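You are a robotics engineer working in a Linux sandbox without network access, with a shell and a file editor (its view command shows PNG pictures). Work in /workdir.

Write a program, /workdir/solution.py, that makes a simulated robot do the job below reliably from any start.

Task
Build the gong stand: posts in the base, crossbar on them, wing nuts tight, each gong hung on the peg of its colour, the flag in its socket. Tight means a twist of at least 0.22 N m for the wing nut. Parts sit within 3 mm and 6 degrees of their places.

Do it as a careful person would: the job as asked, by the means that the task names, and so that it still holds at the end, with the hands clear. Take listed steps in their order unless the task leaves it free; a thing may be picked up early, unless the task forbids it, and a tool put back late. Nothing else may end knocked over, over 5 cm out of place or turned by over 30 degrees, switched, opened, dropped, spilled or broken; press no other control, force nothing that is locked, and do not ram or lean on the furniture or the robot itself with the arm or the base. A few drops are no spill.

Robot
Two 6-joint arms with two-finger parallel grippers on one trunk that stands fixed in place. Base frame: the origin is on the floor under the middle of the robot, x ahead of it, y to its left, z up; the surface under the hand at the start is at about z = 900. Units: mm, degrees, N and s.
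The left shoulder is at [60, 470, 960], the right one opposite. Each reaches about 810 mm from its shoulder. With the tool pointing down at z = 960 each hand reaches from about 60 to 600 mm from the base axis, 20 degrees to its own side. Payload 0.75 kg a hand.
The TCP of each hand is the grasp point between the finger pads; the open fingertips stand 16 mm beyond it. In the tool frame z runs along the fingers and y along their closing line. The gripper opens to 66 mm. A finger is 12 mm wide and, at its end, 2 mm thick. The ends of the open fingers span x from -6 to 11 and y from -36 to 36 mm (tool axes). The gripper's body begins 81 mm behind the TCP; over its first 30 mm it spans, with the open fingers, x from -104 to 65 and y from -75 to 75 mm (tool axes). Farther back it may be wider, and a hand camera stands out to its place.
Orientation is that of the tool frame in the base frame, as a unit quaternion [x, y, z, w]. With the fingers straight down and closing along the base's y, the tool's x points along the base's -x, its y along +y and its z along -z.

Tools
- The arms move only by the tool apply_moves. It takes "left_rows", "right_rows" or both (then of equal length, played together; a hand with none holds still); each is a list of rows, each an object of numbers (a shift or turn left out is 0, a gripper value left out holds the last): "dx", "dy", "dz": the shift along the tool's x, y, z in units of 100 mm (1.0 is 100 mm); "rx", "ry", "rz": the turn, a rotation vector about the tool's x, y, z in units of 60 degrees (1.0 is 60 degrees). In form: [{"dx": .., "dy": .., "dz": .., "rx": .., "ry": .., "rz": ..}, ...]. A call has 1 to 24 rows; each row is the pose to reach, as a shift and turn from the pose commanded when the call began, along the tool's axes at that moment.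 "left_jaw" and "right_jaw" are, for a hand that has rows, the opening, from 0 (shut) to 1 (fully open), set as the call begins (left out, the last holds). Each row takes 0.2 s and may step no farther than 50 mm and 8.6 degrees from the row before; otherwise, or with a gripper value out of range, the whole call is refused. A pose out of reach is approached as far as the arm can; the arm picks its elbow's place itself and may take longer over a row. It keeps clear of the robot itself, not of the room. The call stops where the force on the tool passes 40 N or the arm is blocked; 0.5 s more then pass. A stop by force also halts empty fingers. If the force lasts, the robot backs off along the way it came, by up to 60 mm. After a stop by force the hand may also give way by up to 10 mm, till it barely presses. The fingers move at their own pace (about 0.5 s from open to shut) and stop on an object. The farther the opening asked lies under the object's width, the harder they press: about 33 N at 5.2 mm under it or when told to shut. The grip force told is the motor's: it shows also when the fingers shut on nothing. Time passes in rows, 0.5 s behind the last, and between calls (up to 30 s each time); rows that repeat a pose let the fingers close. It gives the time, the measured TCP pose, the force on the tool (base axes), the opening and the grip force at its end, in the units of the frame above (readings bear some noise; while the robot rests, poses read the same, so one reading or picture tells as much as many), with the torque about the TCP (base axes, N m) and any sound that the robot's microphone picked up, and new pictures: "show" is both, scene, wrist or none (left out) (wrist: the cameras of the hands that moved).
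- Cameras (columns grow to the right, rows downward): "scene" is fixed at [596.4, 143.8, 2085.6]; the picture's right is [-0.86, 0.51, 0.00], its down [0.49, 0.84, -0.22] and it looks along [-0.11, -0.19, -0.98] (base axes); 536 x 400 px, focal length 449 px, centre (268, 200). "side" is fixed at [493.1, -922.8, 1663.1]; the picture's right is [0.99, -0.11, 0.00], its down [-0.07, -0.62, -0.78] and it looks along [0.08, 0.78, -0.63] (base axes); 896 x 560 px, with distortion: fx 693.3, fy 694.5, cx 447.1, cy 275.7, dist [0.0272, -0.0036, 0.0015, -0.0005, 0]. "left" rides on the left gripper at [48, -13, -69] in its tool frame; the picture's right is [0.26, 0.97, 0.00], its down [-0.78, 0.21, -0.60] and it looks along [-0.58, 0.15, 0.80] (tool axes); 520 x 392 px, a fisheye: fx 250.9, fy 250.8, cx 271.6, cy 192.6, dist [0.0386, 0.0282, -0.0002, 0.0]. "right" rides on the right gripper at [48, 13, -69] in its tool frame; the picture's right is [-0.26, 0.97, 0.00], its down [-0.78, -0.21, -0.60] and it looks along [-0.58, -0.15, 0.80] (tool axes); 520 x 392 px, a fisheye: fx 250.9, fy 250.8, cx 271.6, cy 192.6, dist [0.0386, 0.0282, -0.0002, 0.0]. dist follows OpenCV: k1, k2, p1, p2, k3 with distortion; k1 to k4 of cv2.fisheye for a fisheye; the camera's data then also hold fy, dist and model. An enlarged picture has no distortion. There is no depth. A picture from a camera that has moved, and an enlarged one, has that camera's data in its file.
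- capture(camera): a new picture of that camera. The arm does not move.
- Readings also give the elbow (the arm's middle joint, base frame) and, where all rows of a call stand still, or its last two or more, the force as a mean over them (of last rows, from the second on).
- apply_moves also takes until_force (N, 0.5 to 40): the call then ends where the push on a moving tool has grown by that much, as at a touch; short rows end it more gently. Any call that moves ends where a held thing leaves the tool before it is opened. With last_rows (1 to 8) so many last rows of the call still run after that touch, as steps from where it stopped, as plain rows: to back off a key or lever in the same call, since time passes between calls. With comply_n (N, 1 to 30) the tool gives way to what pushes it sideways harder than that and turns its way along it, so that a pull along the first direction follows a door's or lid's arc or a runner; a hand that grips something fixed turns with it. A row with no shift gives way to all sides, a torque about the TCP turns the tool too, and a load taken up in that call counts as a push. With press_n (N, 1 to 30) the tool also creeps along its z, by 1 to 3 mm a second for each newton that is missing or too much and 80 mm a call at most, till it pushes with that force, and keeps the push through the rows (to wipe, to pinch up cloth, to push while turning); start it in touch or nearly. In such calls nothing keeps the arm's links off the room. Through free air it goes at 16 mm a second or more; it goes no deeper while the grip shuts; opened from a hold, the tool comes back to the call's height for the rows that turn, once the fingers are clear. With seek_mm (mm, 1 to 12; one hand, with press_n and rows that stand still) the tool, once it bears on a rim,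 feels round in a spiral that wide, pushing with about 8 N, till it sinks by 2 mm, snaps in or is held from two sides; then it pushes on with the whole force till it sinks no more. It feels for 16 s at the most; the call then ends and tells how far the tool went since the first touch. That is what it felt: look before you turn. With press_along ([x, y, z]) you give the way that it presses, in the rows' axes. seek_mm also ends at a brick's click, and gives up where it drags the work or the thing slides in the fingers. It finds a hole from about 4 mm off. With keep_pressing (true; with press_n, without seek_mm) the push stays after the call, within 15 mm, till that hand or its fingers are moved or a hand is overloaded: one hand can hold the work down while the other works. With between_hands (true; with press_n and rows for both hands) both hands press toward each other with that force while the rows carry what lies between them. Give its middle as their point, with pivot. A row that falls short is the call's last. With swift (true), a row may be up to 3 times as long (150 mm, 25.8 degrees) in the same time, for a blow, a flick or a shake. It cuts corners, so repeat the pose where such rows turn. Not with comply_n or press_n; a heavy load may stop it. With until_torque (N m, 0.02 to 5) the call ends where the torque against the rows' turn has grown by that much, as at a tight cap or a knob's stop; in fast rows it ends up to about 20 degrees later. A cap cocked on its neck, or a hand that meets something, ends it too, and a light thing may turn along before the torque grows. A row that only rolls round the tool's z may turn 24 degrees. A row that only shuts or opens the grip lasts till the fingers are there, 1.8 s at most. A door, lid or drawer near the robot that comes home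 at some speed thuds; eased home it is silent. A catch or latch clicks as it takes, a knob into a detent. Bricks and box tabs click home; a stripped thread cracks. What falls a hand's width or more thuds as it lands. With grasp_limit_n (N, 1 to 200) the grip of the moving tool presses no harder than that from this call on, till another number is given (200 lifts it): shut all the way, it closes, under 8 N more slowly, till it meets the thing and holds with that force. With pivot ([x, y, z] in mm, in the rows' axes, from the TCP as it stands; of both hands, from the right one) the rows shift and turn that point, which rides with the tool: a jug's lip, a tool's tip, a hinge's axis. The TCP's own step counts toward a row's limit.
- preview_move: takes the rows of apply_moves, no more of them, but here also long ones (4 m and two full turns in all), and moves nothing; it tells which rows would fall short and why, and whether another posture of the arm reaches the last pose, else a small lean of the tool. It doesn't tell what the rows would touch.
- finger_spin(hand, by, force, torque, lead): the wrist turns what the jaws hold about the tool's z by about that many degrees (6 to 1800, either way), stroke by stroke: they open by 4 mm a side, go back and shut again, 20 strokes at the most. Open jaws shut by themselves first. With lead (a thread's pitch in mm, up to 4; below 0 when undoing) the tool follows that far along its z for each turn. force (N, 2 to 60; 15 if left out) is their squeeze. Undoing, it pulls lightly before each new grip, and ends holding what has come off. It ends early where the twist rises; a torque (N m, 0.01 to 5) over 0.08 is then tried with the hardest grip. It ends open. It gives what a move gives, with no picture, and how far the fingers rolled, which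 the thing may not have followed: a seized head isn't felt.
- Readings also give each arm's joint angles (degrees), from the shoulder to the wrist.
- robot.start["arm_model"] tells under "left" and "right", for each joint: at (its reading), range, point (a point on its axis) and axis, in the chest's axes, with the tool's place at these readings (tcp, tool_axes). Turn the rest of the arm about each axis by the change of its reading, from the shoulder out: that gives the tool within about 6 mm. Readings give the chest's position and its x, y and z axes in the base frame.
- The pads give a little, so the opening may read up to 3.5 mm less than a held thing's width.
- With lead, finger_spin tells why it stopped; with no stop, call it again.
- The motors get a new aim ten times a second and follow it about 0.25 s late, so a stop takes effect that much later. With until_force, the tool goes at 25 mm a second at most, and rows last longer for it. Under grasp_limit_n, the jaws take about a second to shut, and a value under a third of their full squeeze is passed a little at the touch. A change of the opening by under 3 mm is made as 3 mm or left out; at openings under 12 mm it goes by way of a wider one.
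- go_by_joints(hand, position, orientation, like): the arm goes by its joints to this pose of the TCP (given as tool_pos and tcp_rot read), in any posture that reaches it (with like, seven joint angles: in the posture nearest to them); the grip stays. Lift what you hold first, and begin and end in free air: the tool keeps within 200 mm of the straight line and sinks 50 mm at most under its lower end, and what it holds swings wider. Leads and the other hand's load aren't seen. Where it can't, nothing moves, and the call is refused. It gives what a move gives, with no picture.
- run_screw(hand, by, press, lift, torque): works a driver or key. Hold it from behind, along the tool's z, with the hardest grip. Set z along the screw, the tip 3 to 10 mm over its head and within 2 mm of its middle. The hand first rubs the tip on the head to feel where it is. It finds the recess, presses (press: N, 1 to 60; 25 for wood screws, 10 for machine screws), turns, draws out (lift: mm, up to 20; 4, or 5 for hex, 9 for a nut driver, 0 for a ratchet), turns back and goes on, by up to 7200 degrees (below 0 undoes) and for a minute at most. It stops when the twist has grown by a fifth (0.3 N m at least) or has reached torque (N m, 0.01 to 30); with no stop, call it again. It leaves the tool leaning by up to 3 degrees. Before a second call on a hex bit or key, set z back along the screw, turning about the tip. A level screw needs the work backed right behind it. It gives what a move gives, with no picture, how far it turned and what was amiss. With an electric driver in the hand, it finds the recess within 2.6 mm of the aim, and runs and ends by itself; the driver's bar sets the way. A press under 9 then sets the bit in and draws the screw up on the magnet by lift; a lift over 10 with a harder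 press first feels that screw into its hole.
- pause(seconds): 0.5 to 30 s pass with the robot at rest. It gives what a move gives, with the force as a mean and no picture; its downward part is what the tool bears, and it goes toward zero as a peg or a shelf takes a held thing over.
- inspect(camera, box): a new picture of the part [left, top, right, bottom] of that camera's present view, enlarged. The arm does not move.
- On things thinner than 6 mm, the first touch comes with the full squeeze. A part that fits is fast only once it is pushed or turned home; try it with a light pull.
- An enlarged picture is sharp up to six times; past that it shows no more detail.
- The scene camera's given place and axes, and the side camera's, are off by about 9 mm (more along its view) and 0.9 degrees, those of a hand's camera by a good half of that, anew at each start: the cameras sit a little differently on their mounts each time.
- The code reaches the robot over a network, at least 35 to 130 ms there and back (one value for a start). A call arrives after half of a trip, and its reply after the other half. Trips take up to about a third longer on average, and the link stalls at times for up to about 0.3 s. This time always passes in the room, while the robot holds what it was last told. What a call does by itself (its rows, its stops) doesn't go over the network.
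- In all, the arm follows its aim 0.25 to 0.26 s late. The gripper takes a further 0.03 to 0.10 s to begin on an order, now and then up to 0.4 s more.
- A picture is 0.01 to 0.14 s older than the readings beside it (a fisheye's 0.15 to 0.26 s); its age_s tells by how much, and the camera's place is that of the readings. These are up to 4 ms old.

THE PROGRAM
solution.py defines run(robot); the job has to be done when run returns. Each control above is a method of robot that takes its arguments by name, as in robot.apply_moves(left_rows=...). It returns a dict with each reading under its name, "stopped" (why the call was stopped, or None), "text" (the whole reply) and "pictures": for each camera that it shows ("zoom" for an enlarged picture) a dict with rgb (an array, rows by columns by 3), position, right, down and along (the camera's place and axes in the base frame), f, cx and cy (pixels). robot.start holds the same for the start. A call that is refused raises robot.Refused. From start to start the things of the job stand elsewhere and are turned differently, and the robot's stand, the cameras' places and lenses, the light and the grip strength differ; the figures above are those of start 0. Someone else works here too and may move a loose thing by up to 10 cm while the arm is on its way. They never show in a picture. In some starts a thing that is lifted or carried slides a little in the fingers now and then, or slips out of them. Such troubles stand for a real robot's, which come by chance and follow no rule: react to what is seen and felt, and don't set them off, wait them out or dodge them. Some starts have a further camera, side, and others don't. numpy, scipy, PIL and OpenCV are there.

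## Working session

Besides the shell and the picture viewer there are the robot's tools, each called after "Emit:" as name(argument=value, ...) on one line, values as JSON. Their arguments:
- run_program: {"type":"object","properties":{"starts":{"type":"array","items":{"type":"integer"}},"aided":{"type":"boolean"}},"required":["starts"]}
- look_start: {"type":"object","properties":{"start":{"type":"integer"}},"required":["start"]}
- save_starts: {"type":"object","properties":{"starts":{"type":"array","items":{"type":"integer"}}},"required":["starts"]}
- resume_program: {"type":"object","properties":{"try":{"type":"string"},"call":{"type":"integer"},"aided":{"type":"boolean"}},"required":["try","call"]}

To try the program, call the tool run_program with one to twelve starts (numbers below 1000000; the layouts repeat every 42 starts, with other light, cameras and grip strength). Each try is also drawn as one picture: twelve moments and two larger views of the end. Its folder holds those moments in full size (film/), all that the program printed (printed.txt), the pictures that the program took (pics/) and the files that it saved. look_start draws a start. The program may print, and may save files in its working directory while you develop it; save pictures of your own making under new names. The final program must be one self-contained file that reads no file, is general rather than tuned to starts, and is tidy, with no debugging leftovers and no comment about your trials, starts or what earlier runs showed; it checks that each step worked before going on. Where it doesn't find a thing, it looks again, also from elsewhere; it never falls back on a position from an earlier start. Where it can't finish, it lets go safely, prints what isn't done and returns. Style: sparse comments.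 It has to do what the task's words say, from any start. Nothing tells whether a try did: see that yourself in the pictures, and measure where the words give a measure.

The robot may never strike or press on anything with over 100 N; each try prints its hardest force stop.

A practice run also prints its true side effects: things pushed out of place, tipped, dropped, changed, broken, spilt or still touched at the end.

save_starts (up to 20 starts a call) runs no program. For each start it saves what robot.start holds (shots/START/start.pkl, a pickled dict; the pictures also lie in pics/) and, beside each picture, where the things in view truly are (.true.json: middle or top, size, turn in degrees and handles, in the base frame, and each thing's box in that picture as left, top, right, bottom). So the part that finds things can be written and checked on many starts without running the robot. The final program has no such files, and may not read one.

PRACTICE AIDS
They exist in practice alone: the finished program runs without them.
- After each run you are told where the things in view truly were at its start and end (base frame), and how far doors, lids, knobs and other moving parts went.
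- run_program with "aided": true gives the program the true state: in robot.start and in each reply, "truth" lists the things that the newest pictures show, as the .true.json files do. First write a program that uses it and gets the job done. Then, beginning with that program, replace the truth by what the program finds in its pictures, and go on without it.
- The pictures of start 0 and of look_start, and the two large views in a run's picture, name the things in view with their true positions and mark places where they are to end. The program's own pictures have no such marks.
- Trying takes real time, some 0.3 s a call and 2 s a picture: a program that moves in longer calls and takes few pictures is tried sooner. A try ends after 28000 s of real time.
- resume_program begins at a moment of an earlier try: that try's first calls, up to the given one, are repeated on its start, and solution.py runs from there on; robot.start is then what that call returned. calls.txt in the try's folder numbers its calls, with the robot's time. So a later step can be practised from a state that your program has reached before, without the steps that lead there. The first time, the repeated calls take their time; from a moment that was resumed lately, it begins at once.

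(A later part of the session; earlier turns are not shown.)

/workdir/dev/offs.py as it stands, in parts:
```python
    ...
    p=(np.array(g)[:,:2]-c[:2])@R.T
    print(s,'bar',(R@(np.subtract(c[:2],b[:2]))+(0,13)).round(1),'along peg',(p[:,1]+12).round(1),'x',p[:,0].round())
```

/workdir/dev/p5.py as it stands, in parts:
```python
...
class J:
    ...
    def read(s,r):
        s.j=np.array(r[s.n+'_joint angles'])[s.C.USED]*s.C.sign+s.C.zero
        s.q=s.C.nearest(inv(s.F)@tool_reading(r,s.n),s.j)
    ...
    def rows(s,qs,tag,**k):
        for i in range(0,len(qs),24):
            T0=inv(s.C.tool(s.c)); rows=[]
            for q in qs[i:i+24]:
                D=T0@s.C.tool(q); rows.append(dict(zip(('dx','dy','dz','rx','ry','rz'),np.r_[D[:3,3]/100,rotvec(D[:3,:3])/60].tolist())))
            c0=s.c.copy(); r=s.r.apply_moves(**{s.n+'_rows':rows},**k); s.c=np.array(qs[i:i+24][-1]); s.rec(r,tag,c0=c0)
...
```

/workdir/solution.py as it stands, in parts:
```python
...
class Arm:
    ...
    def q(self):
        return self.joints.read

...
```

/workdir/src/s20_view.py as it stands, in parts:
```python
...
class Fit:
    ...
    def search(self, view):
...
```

Emit:
resume_program(try="054_start307", call=307, aided=true)

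```text
start 307: the program ran to its end; ended at 541 s after 1 calls; force stops 0; side effects: gong nut1 on the floor; picture: runs/055_start307/film.png
truly, at the start (base frame, mm): gong stand base middle [454.0, -89.0, 917.0], turned -90.0 degrees; square post middle [388.0, -352.0, 974.0], turned -87.0 degrees; square post middle [391.0, -402.0, 974.0], turned -87.0 degrees; white gong middle [381.0, 174.0, 942.0], turned -84.0 degrees; yellow gong middle [463.0, 125.0, 940.0], turned -84.0 degrees; orange gong middle [450.0, 240.0, 938.0], turned -84.0 degrees; red gong middle [375.0, 232.0, 936.0], turned -84.0 degrees; green gong middle [457.0, 182.0, 935.0], turned -84.0 degrees; blue gong middle [387.0, 117.0, 933.0], turned -84.0 degrees; crossbar middle [348.0, -86.0, 914.0], turned -96.0 degrees; wind flag middle [395.0, -468.0, 942.0], turned -87.0 degrees; wing nut middle [301.0, -288.0, 908.0], turned -111.0 degrees; wing nut middle [464.0, -303.0, 908.0], turned -116.0 degrees; slotted gong holder middle [419.0, 178.0, 908.0], turned -84.0 degrees; post holder middle [391.0, -402.0, 912.0], turned -87.0 degrees; wax tin lid middle [575.0, -220.0, 919.0], turned -90.0 degrees
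truly, at the end (base frame, mm): gong stand base middle [454.0, -89.0, 917.0], turned -90.0 degrees; square post middle [453.0, 45.0, 977.0], turned 91.0 degrees; square post middle [455.0, -224.0, 977.0], turned -90.0 degrees; white gong middle [381.0, 174.0, 942.0], turned -84.0 degrees; yellow gong middle [463.0, 125.0, 940.0], turned -84.0 degrees; orange gong middle [450.0, 240.0, 938.0], turned -84.0 degrees; red gong middle [375.0, 232.0, 936.0], turned -84.0 degrees; green gong middle [457.0, 182.0, 935.0], turned -84.0 degrees; blue gong middle [387.0, 117.0, 933.0], turned -84.0 degrees; crossbar middle [441.0, -89.0, 1034.0], turned -90.0 degrees; wind flag middle [395.0, -468.0, 942.0], turned -87.0 degrees; wing nut middle [453.0, 46.0, 1051.0], turned 91.0 degrees; wing nut middle [287.0, -435.0, 915.0], turned -83.0 degrees; felt wax dauber middle [565.0, -295.0, 927.0], turned -90.0 degrees; wax tin lid middle [575.0, -220.0, 919.0], turned -90.0 degrees; paste wax tin middle [575.0, -220.0, 910.0], turned -90.0 degrees
truly, parts that move: top store unit drawer slides from 0 (shut) to 475 (open) mm: 0 at the start, 0 to 0 on the way, 0 at the end
': [454.0, -89.0, 917.0], 'size': [300.0, 80.0, 34.0], 'yaw': -90.0, 'tilt': 0, 'foot_top_z': [900.0, 934.0]}, {'name': 'square post', 'centre': [453.0, 45.0, 977.0], 'size': [16.0, 16.0, 138.0], 'yaw': 91.0, 'tilt': 0, 'foot_top_z': [908.0, 1046.0]}, {'name': 'square post', 'centre': [455.0, -224.0, 977.0], 'size': [16.0, 16.0, 138.0], 'yaw': -90.0, 'tilt': 0, 'foot_top_z': [908.0, 1046.0]}, {'name': 'white gong', 'centre': [381.0, 174.0, 942.0], 'size': [42.0, 4.0, 75.0], 'yaw': -84.0, 'tilt': 0, 'foot_top_z': [905.0, 980.0]}, {'name': 'yellow gong', 'centre': [463.0, 125.0, 940.0], 'size': [38.0, 4.0, 71.0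], 'yaw': -84.0, 'tilt': 0, 'foot_top_z': [905.0, 976.0]}, {'name': 'orange gong', 'centre': [450.0, 240.0, 938.0], 'size': [34.0, 4.0, 67.0], 'yaw': -84.0, 'tilt': 0, 'foot_top_z': [905.0, 972.0]}, {'name': 'red gong', 'centre': [375.0, 232.0, 936.0], 'size': [30.0, 4.0, 63.0], 'yaw': -84.0, 'tilt': 0, 'foot_top_z': [905.0, 968.0]}, {'name': 'green gong', 'centre': [457.0, 182.0, 935.0], 'size': [27.0, 4.0, 60.0], 'yaw': -84.0, 'tilt': 0, 'foot_top_z': [905.0, 965.0]}, {'name': 'blue gong', 'centre': [387.0, 117.0, 933.0], 'size': [24.0, 4.0, 57.0], 'yaw': -84.0, 'tilt': 0, 'foot_top_z': [905.0, 962.0]}, {'name': 'crossbar', 'centre': [441.0, -89.0, 1034.0], 'size': [300.0, 44.0, 28.0], 'yaw': -90.0, 'tilt': 0, 'foot_top_z': [1020.0, 1048.0]}, {'name': 'wind flag', 'centre': [395.0, -468.0, 942.0], 'size': [42.0, 12.0, 75.0], 'yaw': -87.0, 'tilt': 2, 'foot_top_z': [904.0, 980.0]}, {'name': 'wing nut', 'centre': [453.0, 46.0, 1051.0], 'size': [36.0, 17.0, 23.0], 'yaw': 91.0, 'tilt': 0, 'foot_top_z': [1040.0, 1063.0]}, {'name': 'wing nut', 'centre': [301.0, -398.0, 916.0], 'size': [36.0, 17.0, 23.0], 'yaw': 28.0, 'tilt': 3, 'foot_top_z': [904.0, 929.0]}, {'name': 'felt wax dauber', 'centre': [565.0, -295.0, 927.0], 'size': [32.0, 32.0, 54.0], 'yaw': -90.0, 'tilt': 0, 'foot_top_z': [900.0, 954.0]}, {'name': 'wax tin lid', 'centre': [575.0, -220.0, 919.0], 'size': [74.0, 74.0, 8.0], 'yaw': -90.0, 'tilt': 0, 'foot_top_z': [915.0, 923.0]}, {'name': 'paste wax tin', 'centre': [575.0, -220.0, 910.0], 'size': [70.0, 70.0, 20.0], 'yaw': -90.0, 'tilt': 0, 'foot_top_z': [900.0, 919.0]}]
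[{'name': 'wing nut', 'centre': [453.0, 46.0, 1051.0], 'size': [36.0, 17.0, 23.0], 'yaw': 91.0, 'tilt': 0, 'foot_top_z': [1040.0, 1063.0]}, {'name': 'wing nut', 'centre': [290.0, -427.0, 921.0], 'size': [36.0, 17.0, 23.0], 'yaw': -75.0, 'tilt': 139, 'foot_top_z': [901.0, 942.0]}]
```

```bash
cd /workdir; cp final_054.py solution.py; grep -n "def peril" -A16 src/s50_scene.py; grep -n "def inland" -A6 src/s50_scene.py; grep -n "def act" -A22 src/s50_scene.py
```

```text
85:    def peril(self, thing, points):
86-        """A rough chance that a thing falling from these points gets off the bench or behind the stand."""
87-        spread = 25 + (.6 if thing.kind.rolls else .3) * np.maximum(points[..., 2:] - self.table, 0)
88-        chances = np.exp(np.minimum(-self.inland(points) / spread, 1.5))
89-        return chances[..., :-1].max(-1) + chances[..., -1] / 3
90-
91-    def jostle(self):
92-        """After a touch the stand may have shifted, and what isn't tight yet may have wobbled."""
93-        self.base.loosen((.4, .4, 0, 0, 0, .15))
94-        play = .2 if len(self.tight) == 2 else 1
95-        for post in self.posts:
96-            if post.mounted:
97-                post.loosen(play * np.array([.1, .1, .1, .5, .3, .3]))
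98-        if self.bar.mounted:
99-            self.bar.loosen(play * np.array([.7, 1.2, .2, 1.5, .1, .3]))
100-            for post, x in zip(self.posts, (-SPAN, SPAN)):
101-                self.beliefs.tell(Marker(self.bar, pose((x, 0, 0))), post,
81:    def inland(self, points):
82-        """How far points lie within each of the bench's edges, and last, how far short of the stand's back."""
83-        return -points[..., :2] @ self.rim[:, :2].T - self.rim[:, 2]
84-
85-    def peril(self, thing, points):
86-        """A rough chance that a thing falling from these points gets off the bench or behind the stand."""
87-        spread = 25 + (.6 if thing.kind.rolls else .3) * np.maximum(points[..., 2:] - self.table, 0)
38:    def act(self, control, **arguments):
39-        try:
40-            reply = getattr(self.robot, control)(**arguments)
41-        except self.robot.Refused as why:
42-            raise Trouble("%s was refused: %s" % (control, why))
43-        for arm in self.arms:
44-            arm.take_readings(reply)
45-        return reply
46-
47-    def lay(self, thing):
48-        """Takes in that a thing rests level on what is under it, unless it looks otherwise or may be propped up."""
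49-        W, centre, loose = thing.W, thing.centre, bool(thing.grips)
50-        props = self.props([other for other in self.things if other.rides_on(thing)]) if loose else []
51-        floor = max([self.table] + [T[2, 3] + half[2] for T, half in props if T[2, 3] < centre[2]
52-                                    and (np.abs(at(inv(T), centre)) < half)[:2].all()])
53-        rest = max(thing.kind.rests, key=lambda T: T[2, :3] @ W[2, :3])
54-        spot = flat_pose(*centre[:2], floor, yaw_of(W[:3, 0]))
55-        if thing.kind.cloud.gaps(shifted(spot @ rest, 2 * Z), props)[0] < 1.5:
56-            return False
57-        sigmas = (99, 99, .5, 3, 14, 99) if thing.kind.rolls else (99, 99, .1, .05, .05, 99)
58-        return self.beliefs.tell(Marker(thing, inv(rest)), None, spot, sigmas, 25 if loose else np.inf)
59-
60-    def landing(self, high, low, short):
```

```bash
cd /workdir; head -c 1500 runs/055_start307/printed.txt
```

```text
t: 541.0
left_tool_pos: [269.3, 569.7, 1099.3]
left_tcp_rot: [-0.216, 0.976, 0.007, 0.024]
left_wrist_force: [0.1, 0.5, -0.9]
left_wrist_torque: [0.01, -0.03, -0.02]
left_width: 66.1
left_finger_force: 0.3
left_joint angles: [-25.4, -25.4, 0.0, 107.3, -0.1, 95.3, -0.4]
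left_elbow: [-8.2, 438.0, 1255.9]
right_tool_pos: [458.6, -272.8, 1064.2]
right_tcp_rot: [0.325, 0.908, 0.119, -0.237]
right_wrist_force: [0.5, 0.2, 0.6]
right_wrist_torque: [-0.02, -0.01, 0.01]
right_width: 0.0
right_finger_force: 17.4
right_joint angles: [14.7, 26.4, 0.0, 57.1, 28.5, 110.0, 60.8]
right_elbow: [241.0, -423.0, 1202.0]
right joints allow a turn about the tool's z of: [110.0, -230.0]
chest position: [0.0, 0.1, 960.2]
chest axes: [[1.0, 0.0, 0.0], [0.0, 1.0, 0.0], [0.0, 0.0, 1.0]]
heard: thud
stopped in row 17 (right hand): the held thing left the tool; the commanded pose is now the measured one
{'stopped': 'stopped in row 17 (right hand): the held thing left the tool; the commanded pose is now the measured one', 't': 541.0}
[{'name': 'gong stand base', 'centre': [454.0, -89.0, 917.0], 'size': [300.0, 80.0, 34.0], 'yaw': -90.0, 'tilt': 0, 'foot_top_z': [900.0, 934.0]}, {'name': 'square post', 'centre': [453.0, 45.0, 977.0], 'size': [16.0, 16.0, 138.0], 'yaw': 91.0, 'tilt': 0, 'foot_top_z': [908.0, 1046.0]}, {'name': 'square post', 'centre': [455.0, -224.0, 977.0], 'size': [16.0, 16.0, 138.0], 'yaw': -90.0, 'tilt': 0, 'foot_top_z': [908.0, 1046.0]}, {'name': 'white gong', 'centre': [381.0, 174.0, 9
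```

```bash
cd /workdir; cat dev/h.py | head -90; grep -h -i "slip" runs/05[03]*/printed.txt runs/04[256]*/printed.txt | cut -c1-170 | head -40
```

```text
# ---- dev harness
import resource, pickle, io, time, sys, glob, traceback
DOWN=np.diag([-1.0,1,-1])
np.set_printoptions(precision=2,suppress=True,linewidth=200)
T0=time.time(); LOGF=[]
def log(*a):
    LOGF.append('[%d %.0f/%.0f] '%(NCALL[0],SIMT[0],time.time()-T0)+' '.join(str(np.round(x,2)) if isinstance(x,(np.ndarray,float)) else str(x) for x in a))
    open('log.txt','a').write(LOGF[-1]+'\n')
NCALL=[0]; SIMT=[0]; TRUTH={}
class Counting:
    def __init__(s,r): s.r=r; s.start=r.start; s.Refused=r.Refused
    def __getattr__(s,n):
        def f(**k):
            r=getattr(s.r,n)(**k); NCALL[0]+=1
            if r.get('stopped'): log('STOP',n,r['stopped'])
            if 'sound' in r or 'ound' in r.get('text',''): log('SOUND',r.get('sound'),[l for l in r['text'].split('\n') if 'ound' in l])
            if 't' in r: SIMT[0]=r['t']
            if r.get('truth'): TRUTH['last']=r['truth']
            return r
        return f
NPIC=[0]
def _note(self,view,camera,thing,placed,others,fit):
    NPIC[0]+=1; name=getattr(thing,'name','fingers').replace(' ','_')
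    im=view.rgb[:,:,::-1].astype(np.uint8)
    for d,col in((np.zeros(6),(0,0,255)),(fit.d,(0,255,0))):
        for p in fit.outline(view,d).uv[::1 if col[1] else 2]: cv2.circle(im,tuple(int(x*16) for x in p),10,col,-1,cv2.LINE_AA,4)
    ids={id(t.kind.shape):i for i,t in enumerate(self.things)}; ids.update({id(FINGERS[1]):'f1',id(FINGERS[-1]):'f-1',id(HAND_SHAPE):'h',id(FOREARM_SHAPE):'a',id(OWN_HAND_SHAPE):'o'})
    pickle.dump(dict(call=NCALL[0],camera=camera,name=name,T=view.T,focal=view.focal,centre=view.centre,dist=view.dist,placed=[(ids[id(a)],b) for a,b in placed],others=[(ids[id(a)],b) for a,b in others],cov=fit.root@fit.root.T,pivot=fit.pivot,d=fit.d,q=fit.quality,sup=fit.support,sum=int(view.rgb.sum())),open('fits.pkl','ab'))
    cv2.putText(im,'%.2f'%fit.quality,(4,30),0,.5,(0,255,255),1)
    cv2.imwrite('f%04d_%s_%s.jpg'%(NCALL[0],camera,name),im,[1,75])
    log('  fit',camera,name,'q %.2f sup %d'%(fit.quality,fit.support),fit.d.round(1),'sd',np.sqrt(np.diag(fit.root@fit.root.T)).round(1))
_fit_init=Fit.__init__
def _fit_init2(s,*a,**k):
    _fit_init(s,*a,**k); f=sys._getframe(1)
    if f.f_code.co_name=='observe' and NOTE[0]: L=f.f_locals; _note(L['self'],L['view'],L['camera'],L['thing'],L['placed'],L['others'],s)
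Fit.__init__=_fit_init2; NOTE=[True]
class _P(pickle.Pickler):
    def persistent_id(s,o):
        if isinstance(o,Counting): return ('robot',)
        if isinstance(o,Kind): return ('kind',s.kinds[id(o)])
        if isinstance(o,type) and globals().get(o.__name__) is o and o.__module__==World.__module__: return ('cls',o.__name__)
    def reducer_override(s,o):
        if type(o).__module__==World.__module__ and not isinstance(o,(type,tuple)) and hasattr(o,'__dict__') and not callable(o):
            return object.__new__,(type(o),),o.__dict__
        if isinstance(o,(Grip,Hold,Place,Step)): return type(o),tuple(o)
        return NotImplemented
def checkpoint(w,tag,extra=None):
    f=open('ck_%s.pkl'%tag,'wb'); p=_P(f); p.kinds={id(t.kind):i for i,t in enumerate(w.things)}
    for v in w.whole.values(): v.maps={}
    p.dump((w,NCALL[0],extra)); f.close(); log('CHECKPOINT',tag,'call',NCALL[0],'rss',resource.getrusage(0).ru_maxrss//1000)
def restore(robot,path):
    class Rb: start=pickle.load(open('/workdir/shots/0/start.pkl','rb'))
    kinds=[t.kind for t in World(Rb).things]
    class U(pickle.Unpickler):
        def persistent_load(s,i): return robot if i[0]=='robot' else kinds[i[1]] if i[0]=='kind' else globals()[i[1]]
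    w,NCALL[0],extra=U(open(path,'rb')).load(); w.threaded=getattr(w,'threaded',set()); w.tight=set(w.tight)
    for t in w.things: t.fumbled=getattr(t,"fumbled",0); t.studied=getattr(t,"studied",False); t.grips=getattr(t,"grips",t.kind.grips)
    return w,extra
GONG_SLOT=dict(white=(0,-38),yellow=(58,38),orange=(-58,38),red=(-58,-38),green=(0,38),blue=(58,-38))
def from_truth(w,T):
    g=lambda n:[t for t in T if t['name']==n]
    def put(th,t,z=900,sg=(2,2,.1,.05,.05,1.5)):
        R=rot(Z,t['yaw']); c=np.array(t['centre'])-R@th.kind.centre; c[2]=z
        th.put(pose(c,R),sg); th.found=True
    b=dict(g('gong stand base')[0]); b['yaw']=b['yaw']%180-180; put(w.base,b); put(w.bar,g('crossbar')[0])
    ps=g('square post'); fl=g('wind flag')[0]; ps.sort(key=lambda t:-norm(np.subtract(t['centre'],fl['centre'])))
    put(w.post_holder,ps[1])
    t=g('white gong')[0]; put(w.gong_holder,dict(yaw=t['yaw'],centre=t['centre']+rot(Z,t['yaw'])@(0,38,0)))
    for p,x in zip(w.posts,(-50,0)): p.put(w.post_holder.W@pose((x,0,5)),(.5,.5,.2,.7,.7,1.5),w.post_holder); p.found=True
    w.flag.put(w.post_holder.W@pose((50,0,4.7)),(.4,.4,.3,2,2,4),w.post_holder); w.flag.found=True
    for c,th in w.gongs.items(): th.put(w.gong_holder.W@pose((*GONG_SLOT[c],5)),(.5,.3,.2,1,.3,.7),w.gong_holder); th.found=True
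    for n,t in zip(w.nuts,g('wing nut')):
        W=pose((*t['centre'][:2],908.5),rot(Z,t['yaw'])@rot(X,90))@pose((0,0,-11.5)); n.put(W,(2,.1,2,1,3,6)); n.found=True
    w.front=w.bar.centre[0]-30
def guarded(f):
    def run(robot):
        try: f(Counting(robot))
        except Exception: log(traceback.format_exc()); print(traceback.format_exc()[-900:])
        print('calls',NCALL[0],'real %.0f'%(time.time()-T0))
    return run
def snap(w,tag,points,cam='side',margin=30):
    p=w.robot.start['pictures'].get(cam) if 'pictures' in w.robot.start else None
    v=w.whole[cam]; uv=v.pixels(np.reshape(points,(-1,3))); c=uv.mean(0); h=np.ptp(uv,axis=0).max()/2+margin*v.scale(np.reshape(points,(-1,3))[0])
    b=np.clip([c[0]-h*1.6,c[1]-h,c[0]+h*1.6,c[1]+h],0,[v.width,v.height]*2)
    r=w.robot.inspect(camera=cam,box=b.tolist()); cv2.imwrite('s%04d_%s.jpg'%(NCALL[0],tag),r['pictures']['zoom']['rgb'][:,:,::-1])
def tr(name):
    return [(t['centre'],t['yaw']) for t in TRUTH.get('last',[]) if name in t['name']]
_send=Arm.send
def _send2(self,aims,jaw=None,**how):
    r=_send(self,aims,jaw,**how)
troubles [('Slipped the wing nut slipped from the right ', 1)] sim 773.3
troubles [('Slipped the wing nut slipped from the right ', 1)] sim 756.9
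troubles [('Slipped the wing nut slipped from the right ', 1)] sim 771.2
troubles [('Slipped the wing nut slipped from the right ', 1)] sim 723.5
troubles [('Slipped the crossbar slipped from the right ', 1), ('Lost the wing nut is not where it was though', 1)] sim 1864.4
troubles [('Slipped the green gong slipped from the left', 1)] sim 1605.8
troubles [('Slipped the post slipped from the right hand', 1), ('Lost the blue gong is not where it was thoug', 1)] sim 1742.6
troubles [('Slipped the wing nut slipped from the right ', 1)] sim 1583.8
troubles [('Lost the blue gong is not where it was thoug', 4), ('Slipped the white gong slipped from the left', 1), ('Slipped the yellow gong slipped from the lef', 1)] s
troubles [('Slipped the crossbar slipped from the right ', 1), ('Lost the blue gong is not where it was thoug', 1), ('Slipped the white gong slipped from the left', 2)] s
```

```bash
cd /workdir; python3 - <<'E'
import glob,re,collections
C=collections.Counter(); n=0; rows=[]
for f in sorted(glob.glob('runs/0[345]*/log.txt')):
    run=f.split('/')[1]
    if int(run[:3])<34 : continue
    L=open(f).read().split('\n')
    p=f.replace('log.txt','printed.txt')
    n+=1; s=[]
    for i,l in enumerate(L):
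        if 'Slipped' in l and 'troubles' not in l and 'raise' not in l:
            m=re.search(r'the ([a-z ]+?) slipped',l)
            if m:
                stop=[x for x in L[max(0,i-6):i] if 'STOP' in x]
                s.append((l.split()[0][1:],m.group(1).split()[-1],'S' if stop else '-'))
    seen=[]
    for x in s:
        if x not in seen: seen.append(x)
    for x in seen: C[x[1],x[2]]+=1
    if seen: rows.append(run+' '+' '.join('%s:%s%s'%x for x in seen))
print(n,C); print('\n'.join(rows))
E
```

```text
100 Counter({('gong', 'S'): 16, ('nut', '-'): 9, ('crossbar', 'S'): 8, ('nut', 'S'): 7, ('post', 'S'): 5, ('crossbar', '-'): 1})
034_start55 699:gongS
034_start57 183:crossbarS
037_start63 890:gongS
037_start65 84:postS 122:postS
037_start67 289:nut- 291:nutS
038_start49 846:gongS 887:gongS
038_start50 165:crossbarS 610:gongS 687:gongS 920:gongS
038_start51 592:nutS
038_start70 346:nutS
038_start71 175:crossbarS
039_start89 261:nut-
039_start91 228:crossbar-
040_start96 266:nut- 317:nutS
040_start97 281:nutS
041_start100 466:nutS
041_start104 81:postS
041_start107 184:crossbarS 244:crossbarS 805:gongS 941:gongS
042_start108 171:crossbarS
042_start110 802:gongS
042_start112 87:postS
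043_start128 201:crossbarS 812:gongS
043_start130 850:gongS
043_start132 83:postS
043_start133 308:nutS
045_start138 237:nut-
045_start143 694:gongS 816:gongS
046_start143 163:crossbarS 739:gongS 815:gongS
049_start78 321:nut-
050_start162 384:nut-
050_start204 342:nut-
050_start246 361:nut-
050_start78 367:nut-
```

```bash
cd /workdir/dev; export OMP_NUM_THREADS=1 OPENBLAS_NUM_THREADS=1 PYTHONPATH=.:$PYTHONPATH; cat > offs2.py <<'E'
import numpy as np,sys
# base(x,y,yaw) posts[(x,y,yaw)] bar(x,y,yaw) gongs w,y,o,r,g,b (x,y,z,yaw)
D={300:((498,3,-95),[(509,138,83),(487,-132,173)],(484,4,-95),[(481,106,1003,-95),(477,59,1005,-94),(475,16,1007,-94),(471,-23,1009,-94),(468,-61,1011,-95),(465,-98,1012,85)]),
301:((509,7,-92),[(514,142,176),(504,-128,-4)],(496,8,-92),[(488,110,1003,-92),(486,63,1005,-92),(485,20,1007,-92),(484,-20,1009,-91),(482,-58,1011,-91),(482,-95,1012,88)]),
302:((424,-53,-88),[(418,82,0),(429,-188,-90)],(411,-53,-88),[(394,48,1003,-87),(398,1,1005,-88),(399,-42,1007,-88),(401,-82,1009,-88),(403,-119,1011,-88),(404,-157,1012,92)]),
303:((501,-5,-87),[(494,130,1),(509,-140,-179)],(488,-6,-87),[(471,95,1003,-86),(473,48,1005,-86),(476,5,1007,-87),(478,-34,1009,93),(481,-73,1011,96),(483,-109,1012,93)]),
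304:((391,-102,-87),[(383,33,-90),(398,-236,0)],(377,-102,-87),[(361,-1,1003,-87),(362,-48,1005,-87),(365,-90,1007,-86),(368,-131,1009,93),(369,-169,1011,93),(372,-205,1012,93)]),
305:((461,47,-92),[(465,182,-5),(456,-88,176)],(448,48,-92),[(439,151,1003,-92),(438,104,1005,88),(437,61,1007,-91),(435,21,1009,-92),(435,-17,1011,-92),(434,-54,1012,-91)]),
306:((443,14,-89),[(440,149,-2),(446,-121,-92)],(430,15,-89),[(417,117,1003,-88),(417,69,1005,-89),(419,27,1007,-88),(420,-14,1009,-89),(420,-51,1011,-88),(422,-88,1012,91)])}
import os
if os.path.exists('offs_more.py'): exec(open('offs_more.py').read())
for s,(b,ps,c,g) in D.items():
    if len(sys.argv)>1 and s<int(sys.argv[1]): continue
    a=np.radians(c[2]); R=np.array([[np.cos(a),np.sin(a)],[-np.sin(a),np.cos(a)]]); g=np.array(g)
    p=(g[:,:2]-c[:2])@R.T
    print(s,'bar',(R@(np.subtract(c[:2],b[:2]))+(0,13)).round(1),'post yaw',[(q[2]-b[2]+45)%90-45 for q in ps],'along peg',(p[:,1]+12).round(1),'x',(p[:,0]-(-102,-55,-12,28,66,103)).round(),'dz',g[:,2]-(1003,1005,1007,1009,1011,1012),'yaw',(g[:,3]-c[2]+90)%180-90)
E
python3 offs2.py; cat endpics.py; python3 endpics.py 054; cmp ../solution.py ../final_054.py && echo same
```

```text
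300 bar [ 0.2 -1. ] post yaw [-2, -2] along peg [0.1 0.2 2.  1.4 1.7 2. ] x [1. 1. 1. 0. 0. 0.] dz [0 0 0 0 0 0] yaw [0 1 1 1 0 0]
301 bar [-0.5 -0. ] post yaw [-2, -2] along peg [0.4 0.1 0.6 1.  0.3 1.6] x [0. 0. 0. 0. 0. 0.] dz [0 0 0 0 0 0] yaw [0 0 0 1 1 0]
302 bar [-0.5  0. ] post yaw [-2, -2] along peg [-1.5  0.9  0.4  1.   1.7  1.4] x [ 0.  1.  1.  1. -0.  1.] dz [0 0 0 0 0 0] yaw [1 0 0 0 0 0]
303 bar [ 0.3 -0. ] post yaw [-2, -2] along peg [ 0.3 -0.2  0.6  0.5  1.5  1.6] x [ 0.  0.  0. -1.  1. -0.] dz [0 0 0 0 0 0] yaw [1 1 0 0 3 0]
304 bar [-0.7 -1. ] post yaw [-3, -3] along peg [ 1.3 -0.2  0.6  1.5  0.5  1.6] x [ 0.  0. -1.  0.  0. -0.] dz [0 0 0 0 0 0] yaw [0 0 1 0 0 0]
305 bar [-0.5 -0. ] post yaw [-3, -2] along peg [-0.6  0.1  0.6 -0.   1.3  1.6] x [-1. -1. -1. -1. -1. -1.] dz [0 0 0 0 0 0] yaw [0 0 1 0 0 1]
306 bar [-1.2  0. ] post yaw [-3, -3] along peg [ 0.8 -0.1  1.2  1.5  0.8  2.2] x [-0.  1. -0.  1. -0. -0.] dz [0 0 0 0 0 0] yaw [1 0 1 0 1 0]
import sys,glob,os,cv2,numpy as np
rows=[]
for d in sorted(glob.glob('/workdir/runs/%s_start*'%sys.argv[1])):
    fs=sorted((f for f in glob.glob(d+'/pics/*.png')),key=lambda f:int(os.path.basename(f).split('_')[0]))
    ims=[cv2.resize(cv2.imread(f),(330,330)) for f in fs[-2:]]
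    im=np.hstack(ims); cv2.putText(im,d.split('_')[-1],(4,20),0,.7,(0,255,255),2); rows.append(im)
while len(rows)%2: rows.append(0*rows[0])
cv2.imwrite('/workdir/dev/end_%s.png'%sys.argv[1],np.vstack([np.hstack(rows[i:i+2]) for i in range(0,len(rows),2)]))
print(len(rows), fs[-3:])
8 ['/workdir/runs/054_start307/pics/1155_left.png', '/workdir/runs/054_start307/pics/1157_zoom.png', '/workdir/runs/054_start307/pics/1159_zoom.png']
same
```

View /workdir/dev/end_054.png

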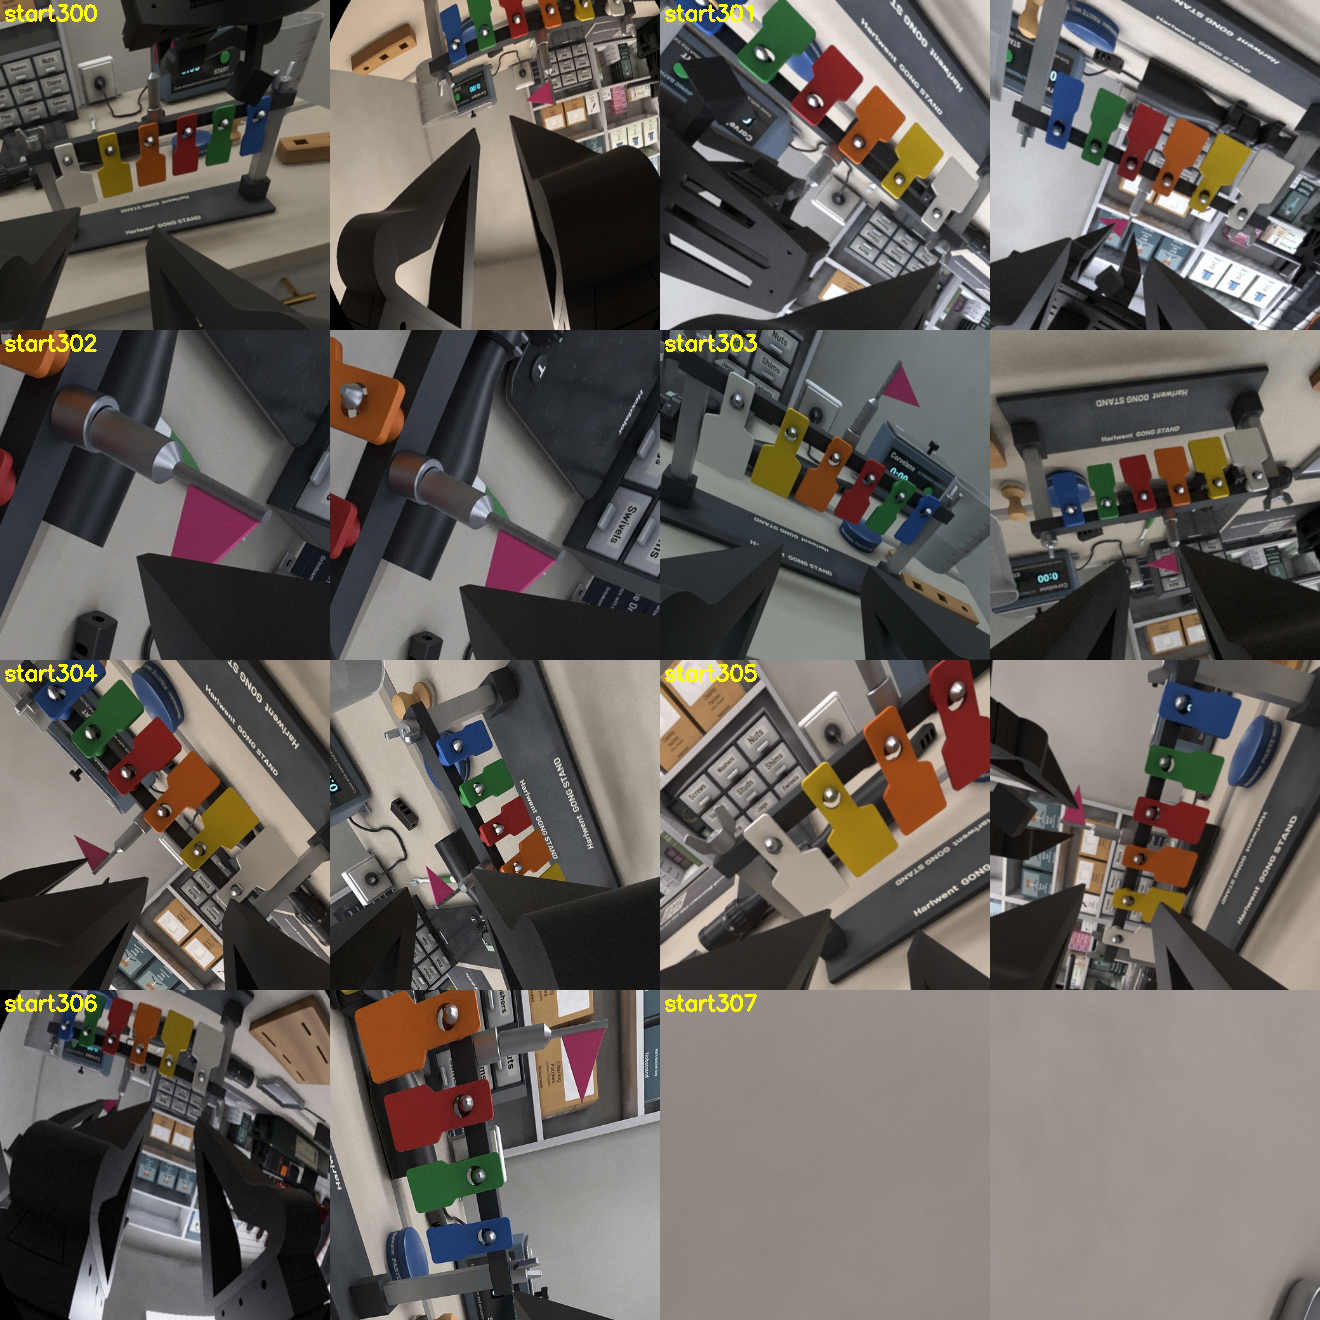

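```bash
cd /workdir; cmp solution.py final_054.py && echo same
```

```text
same
```

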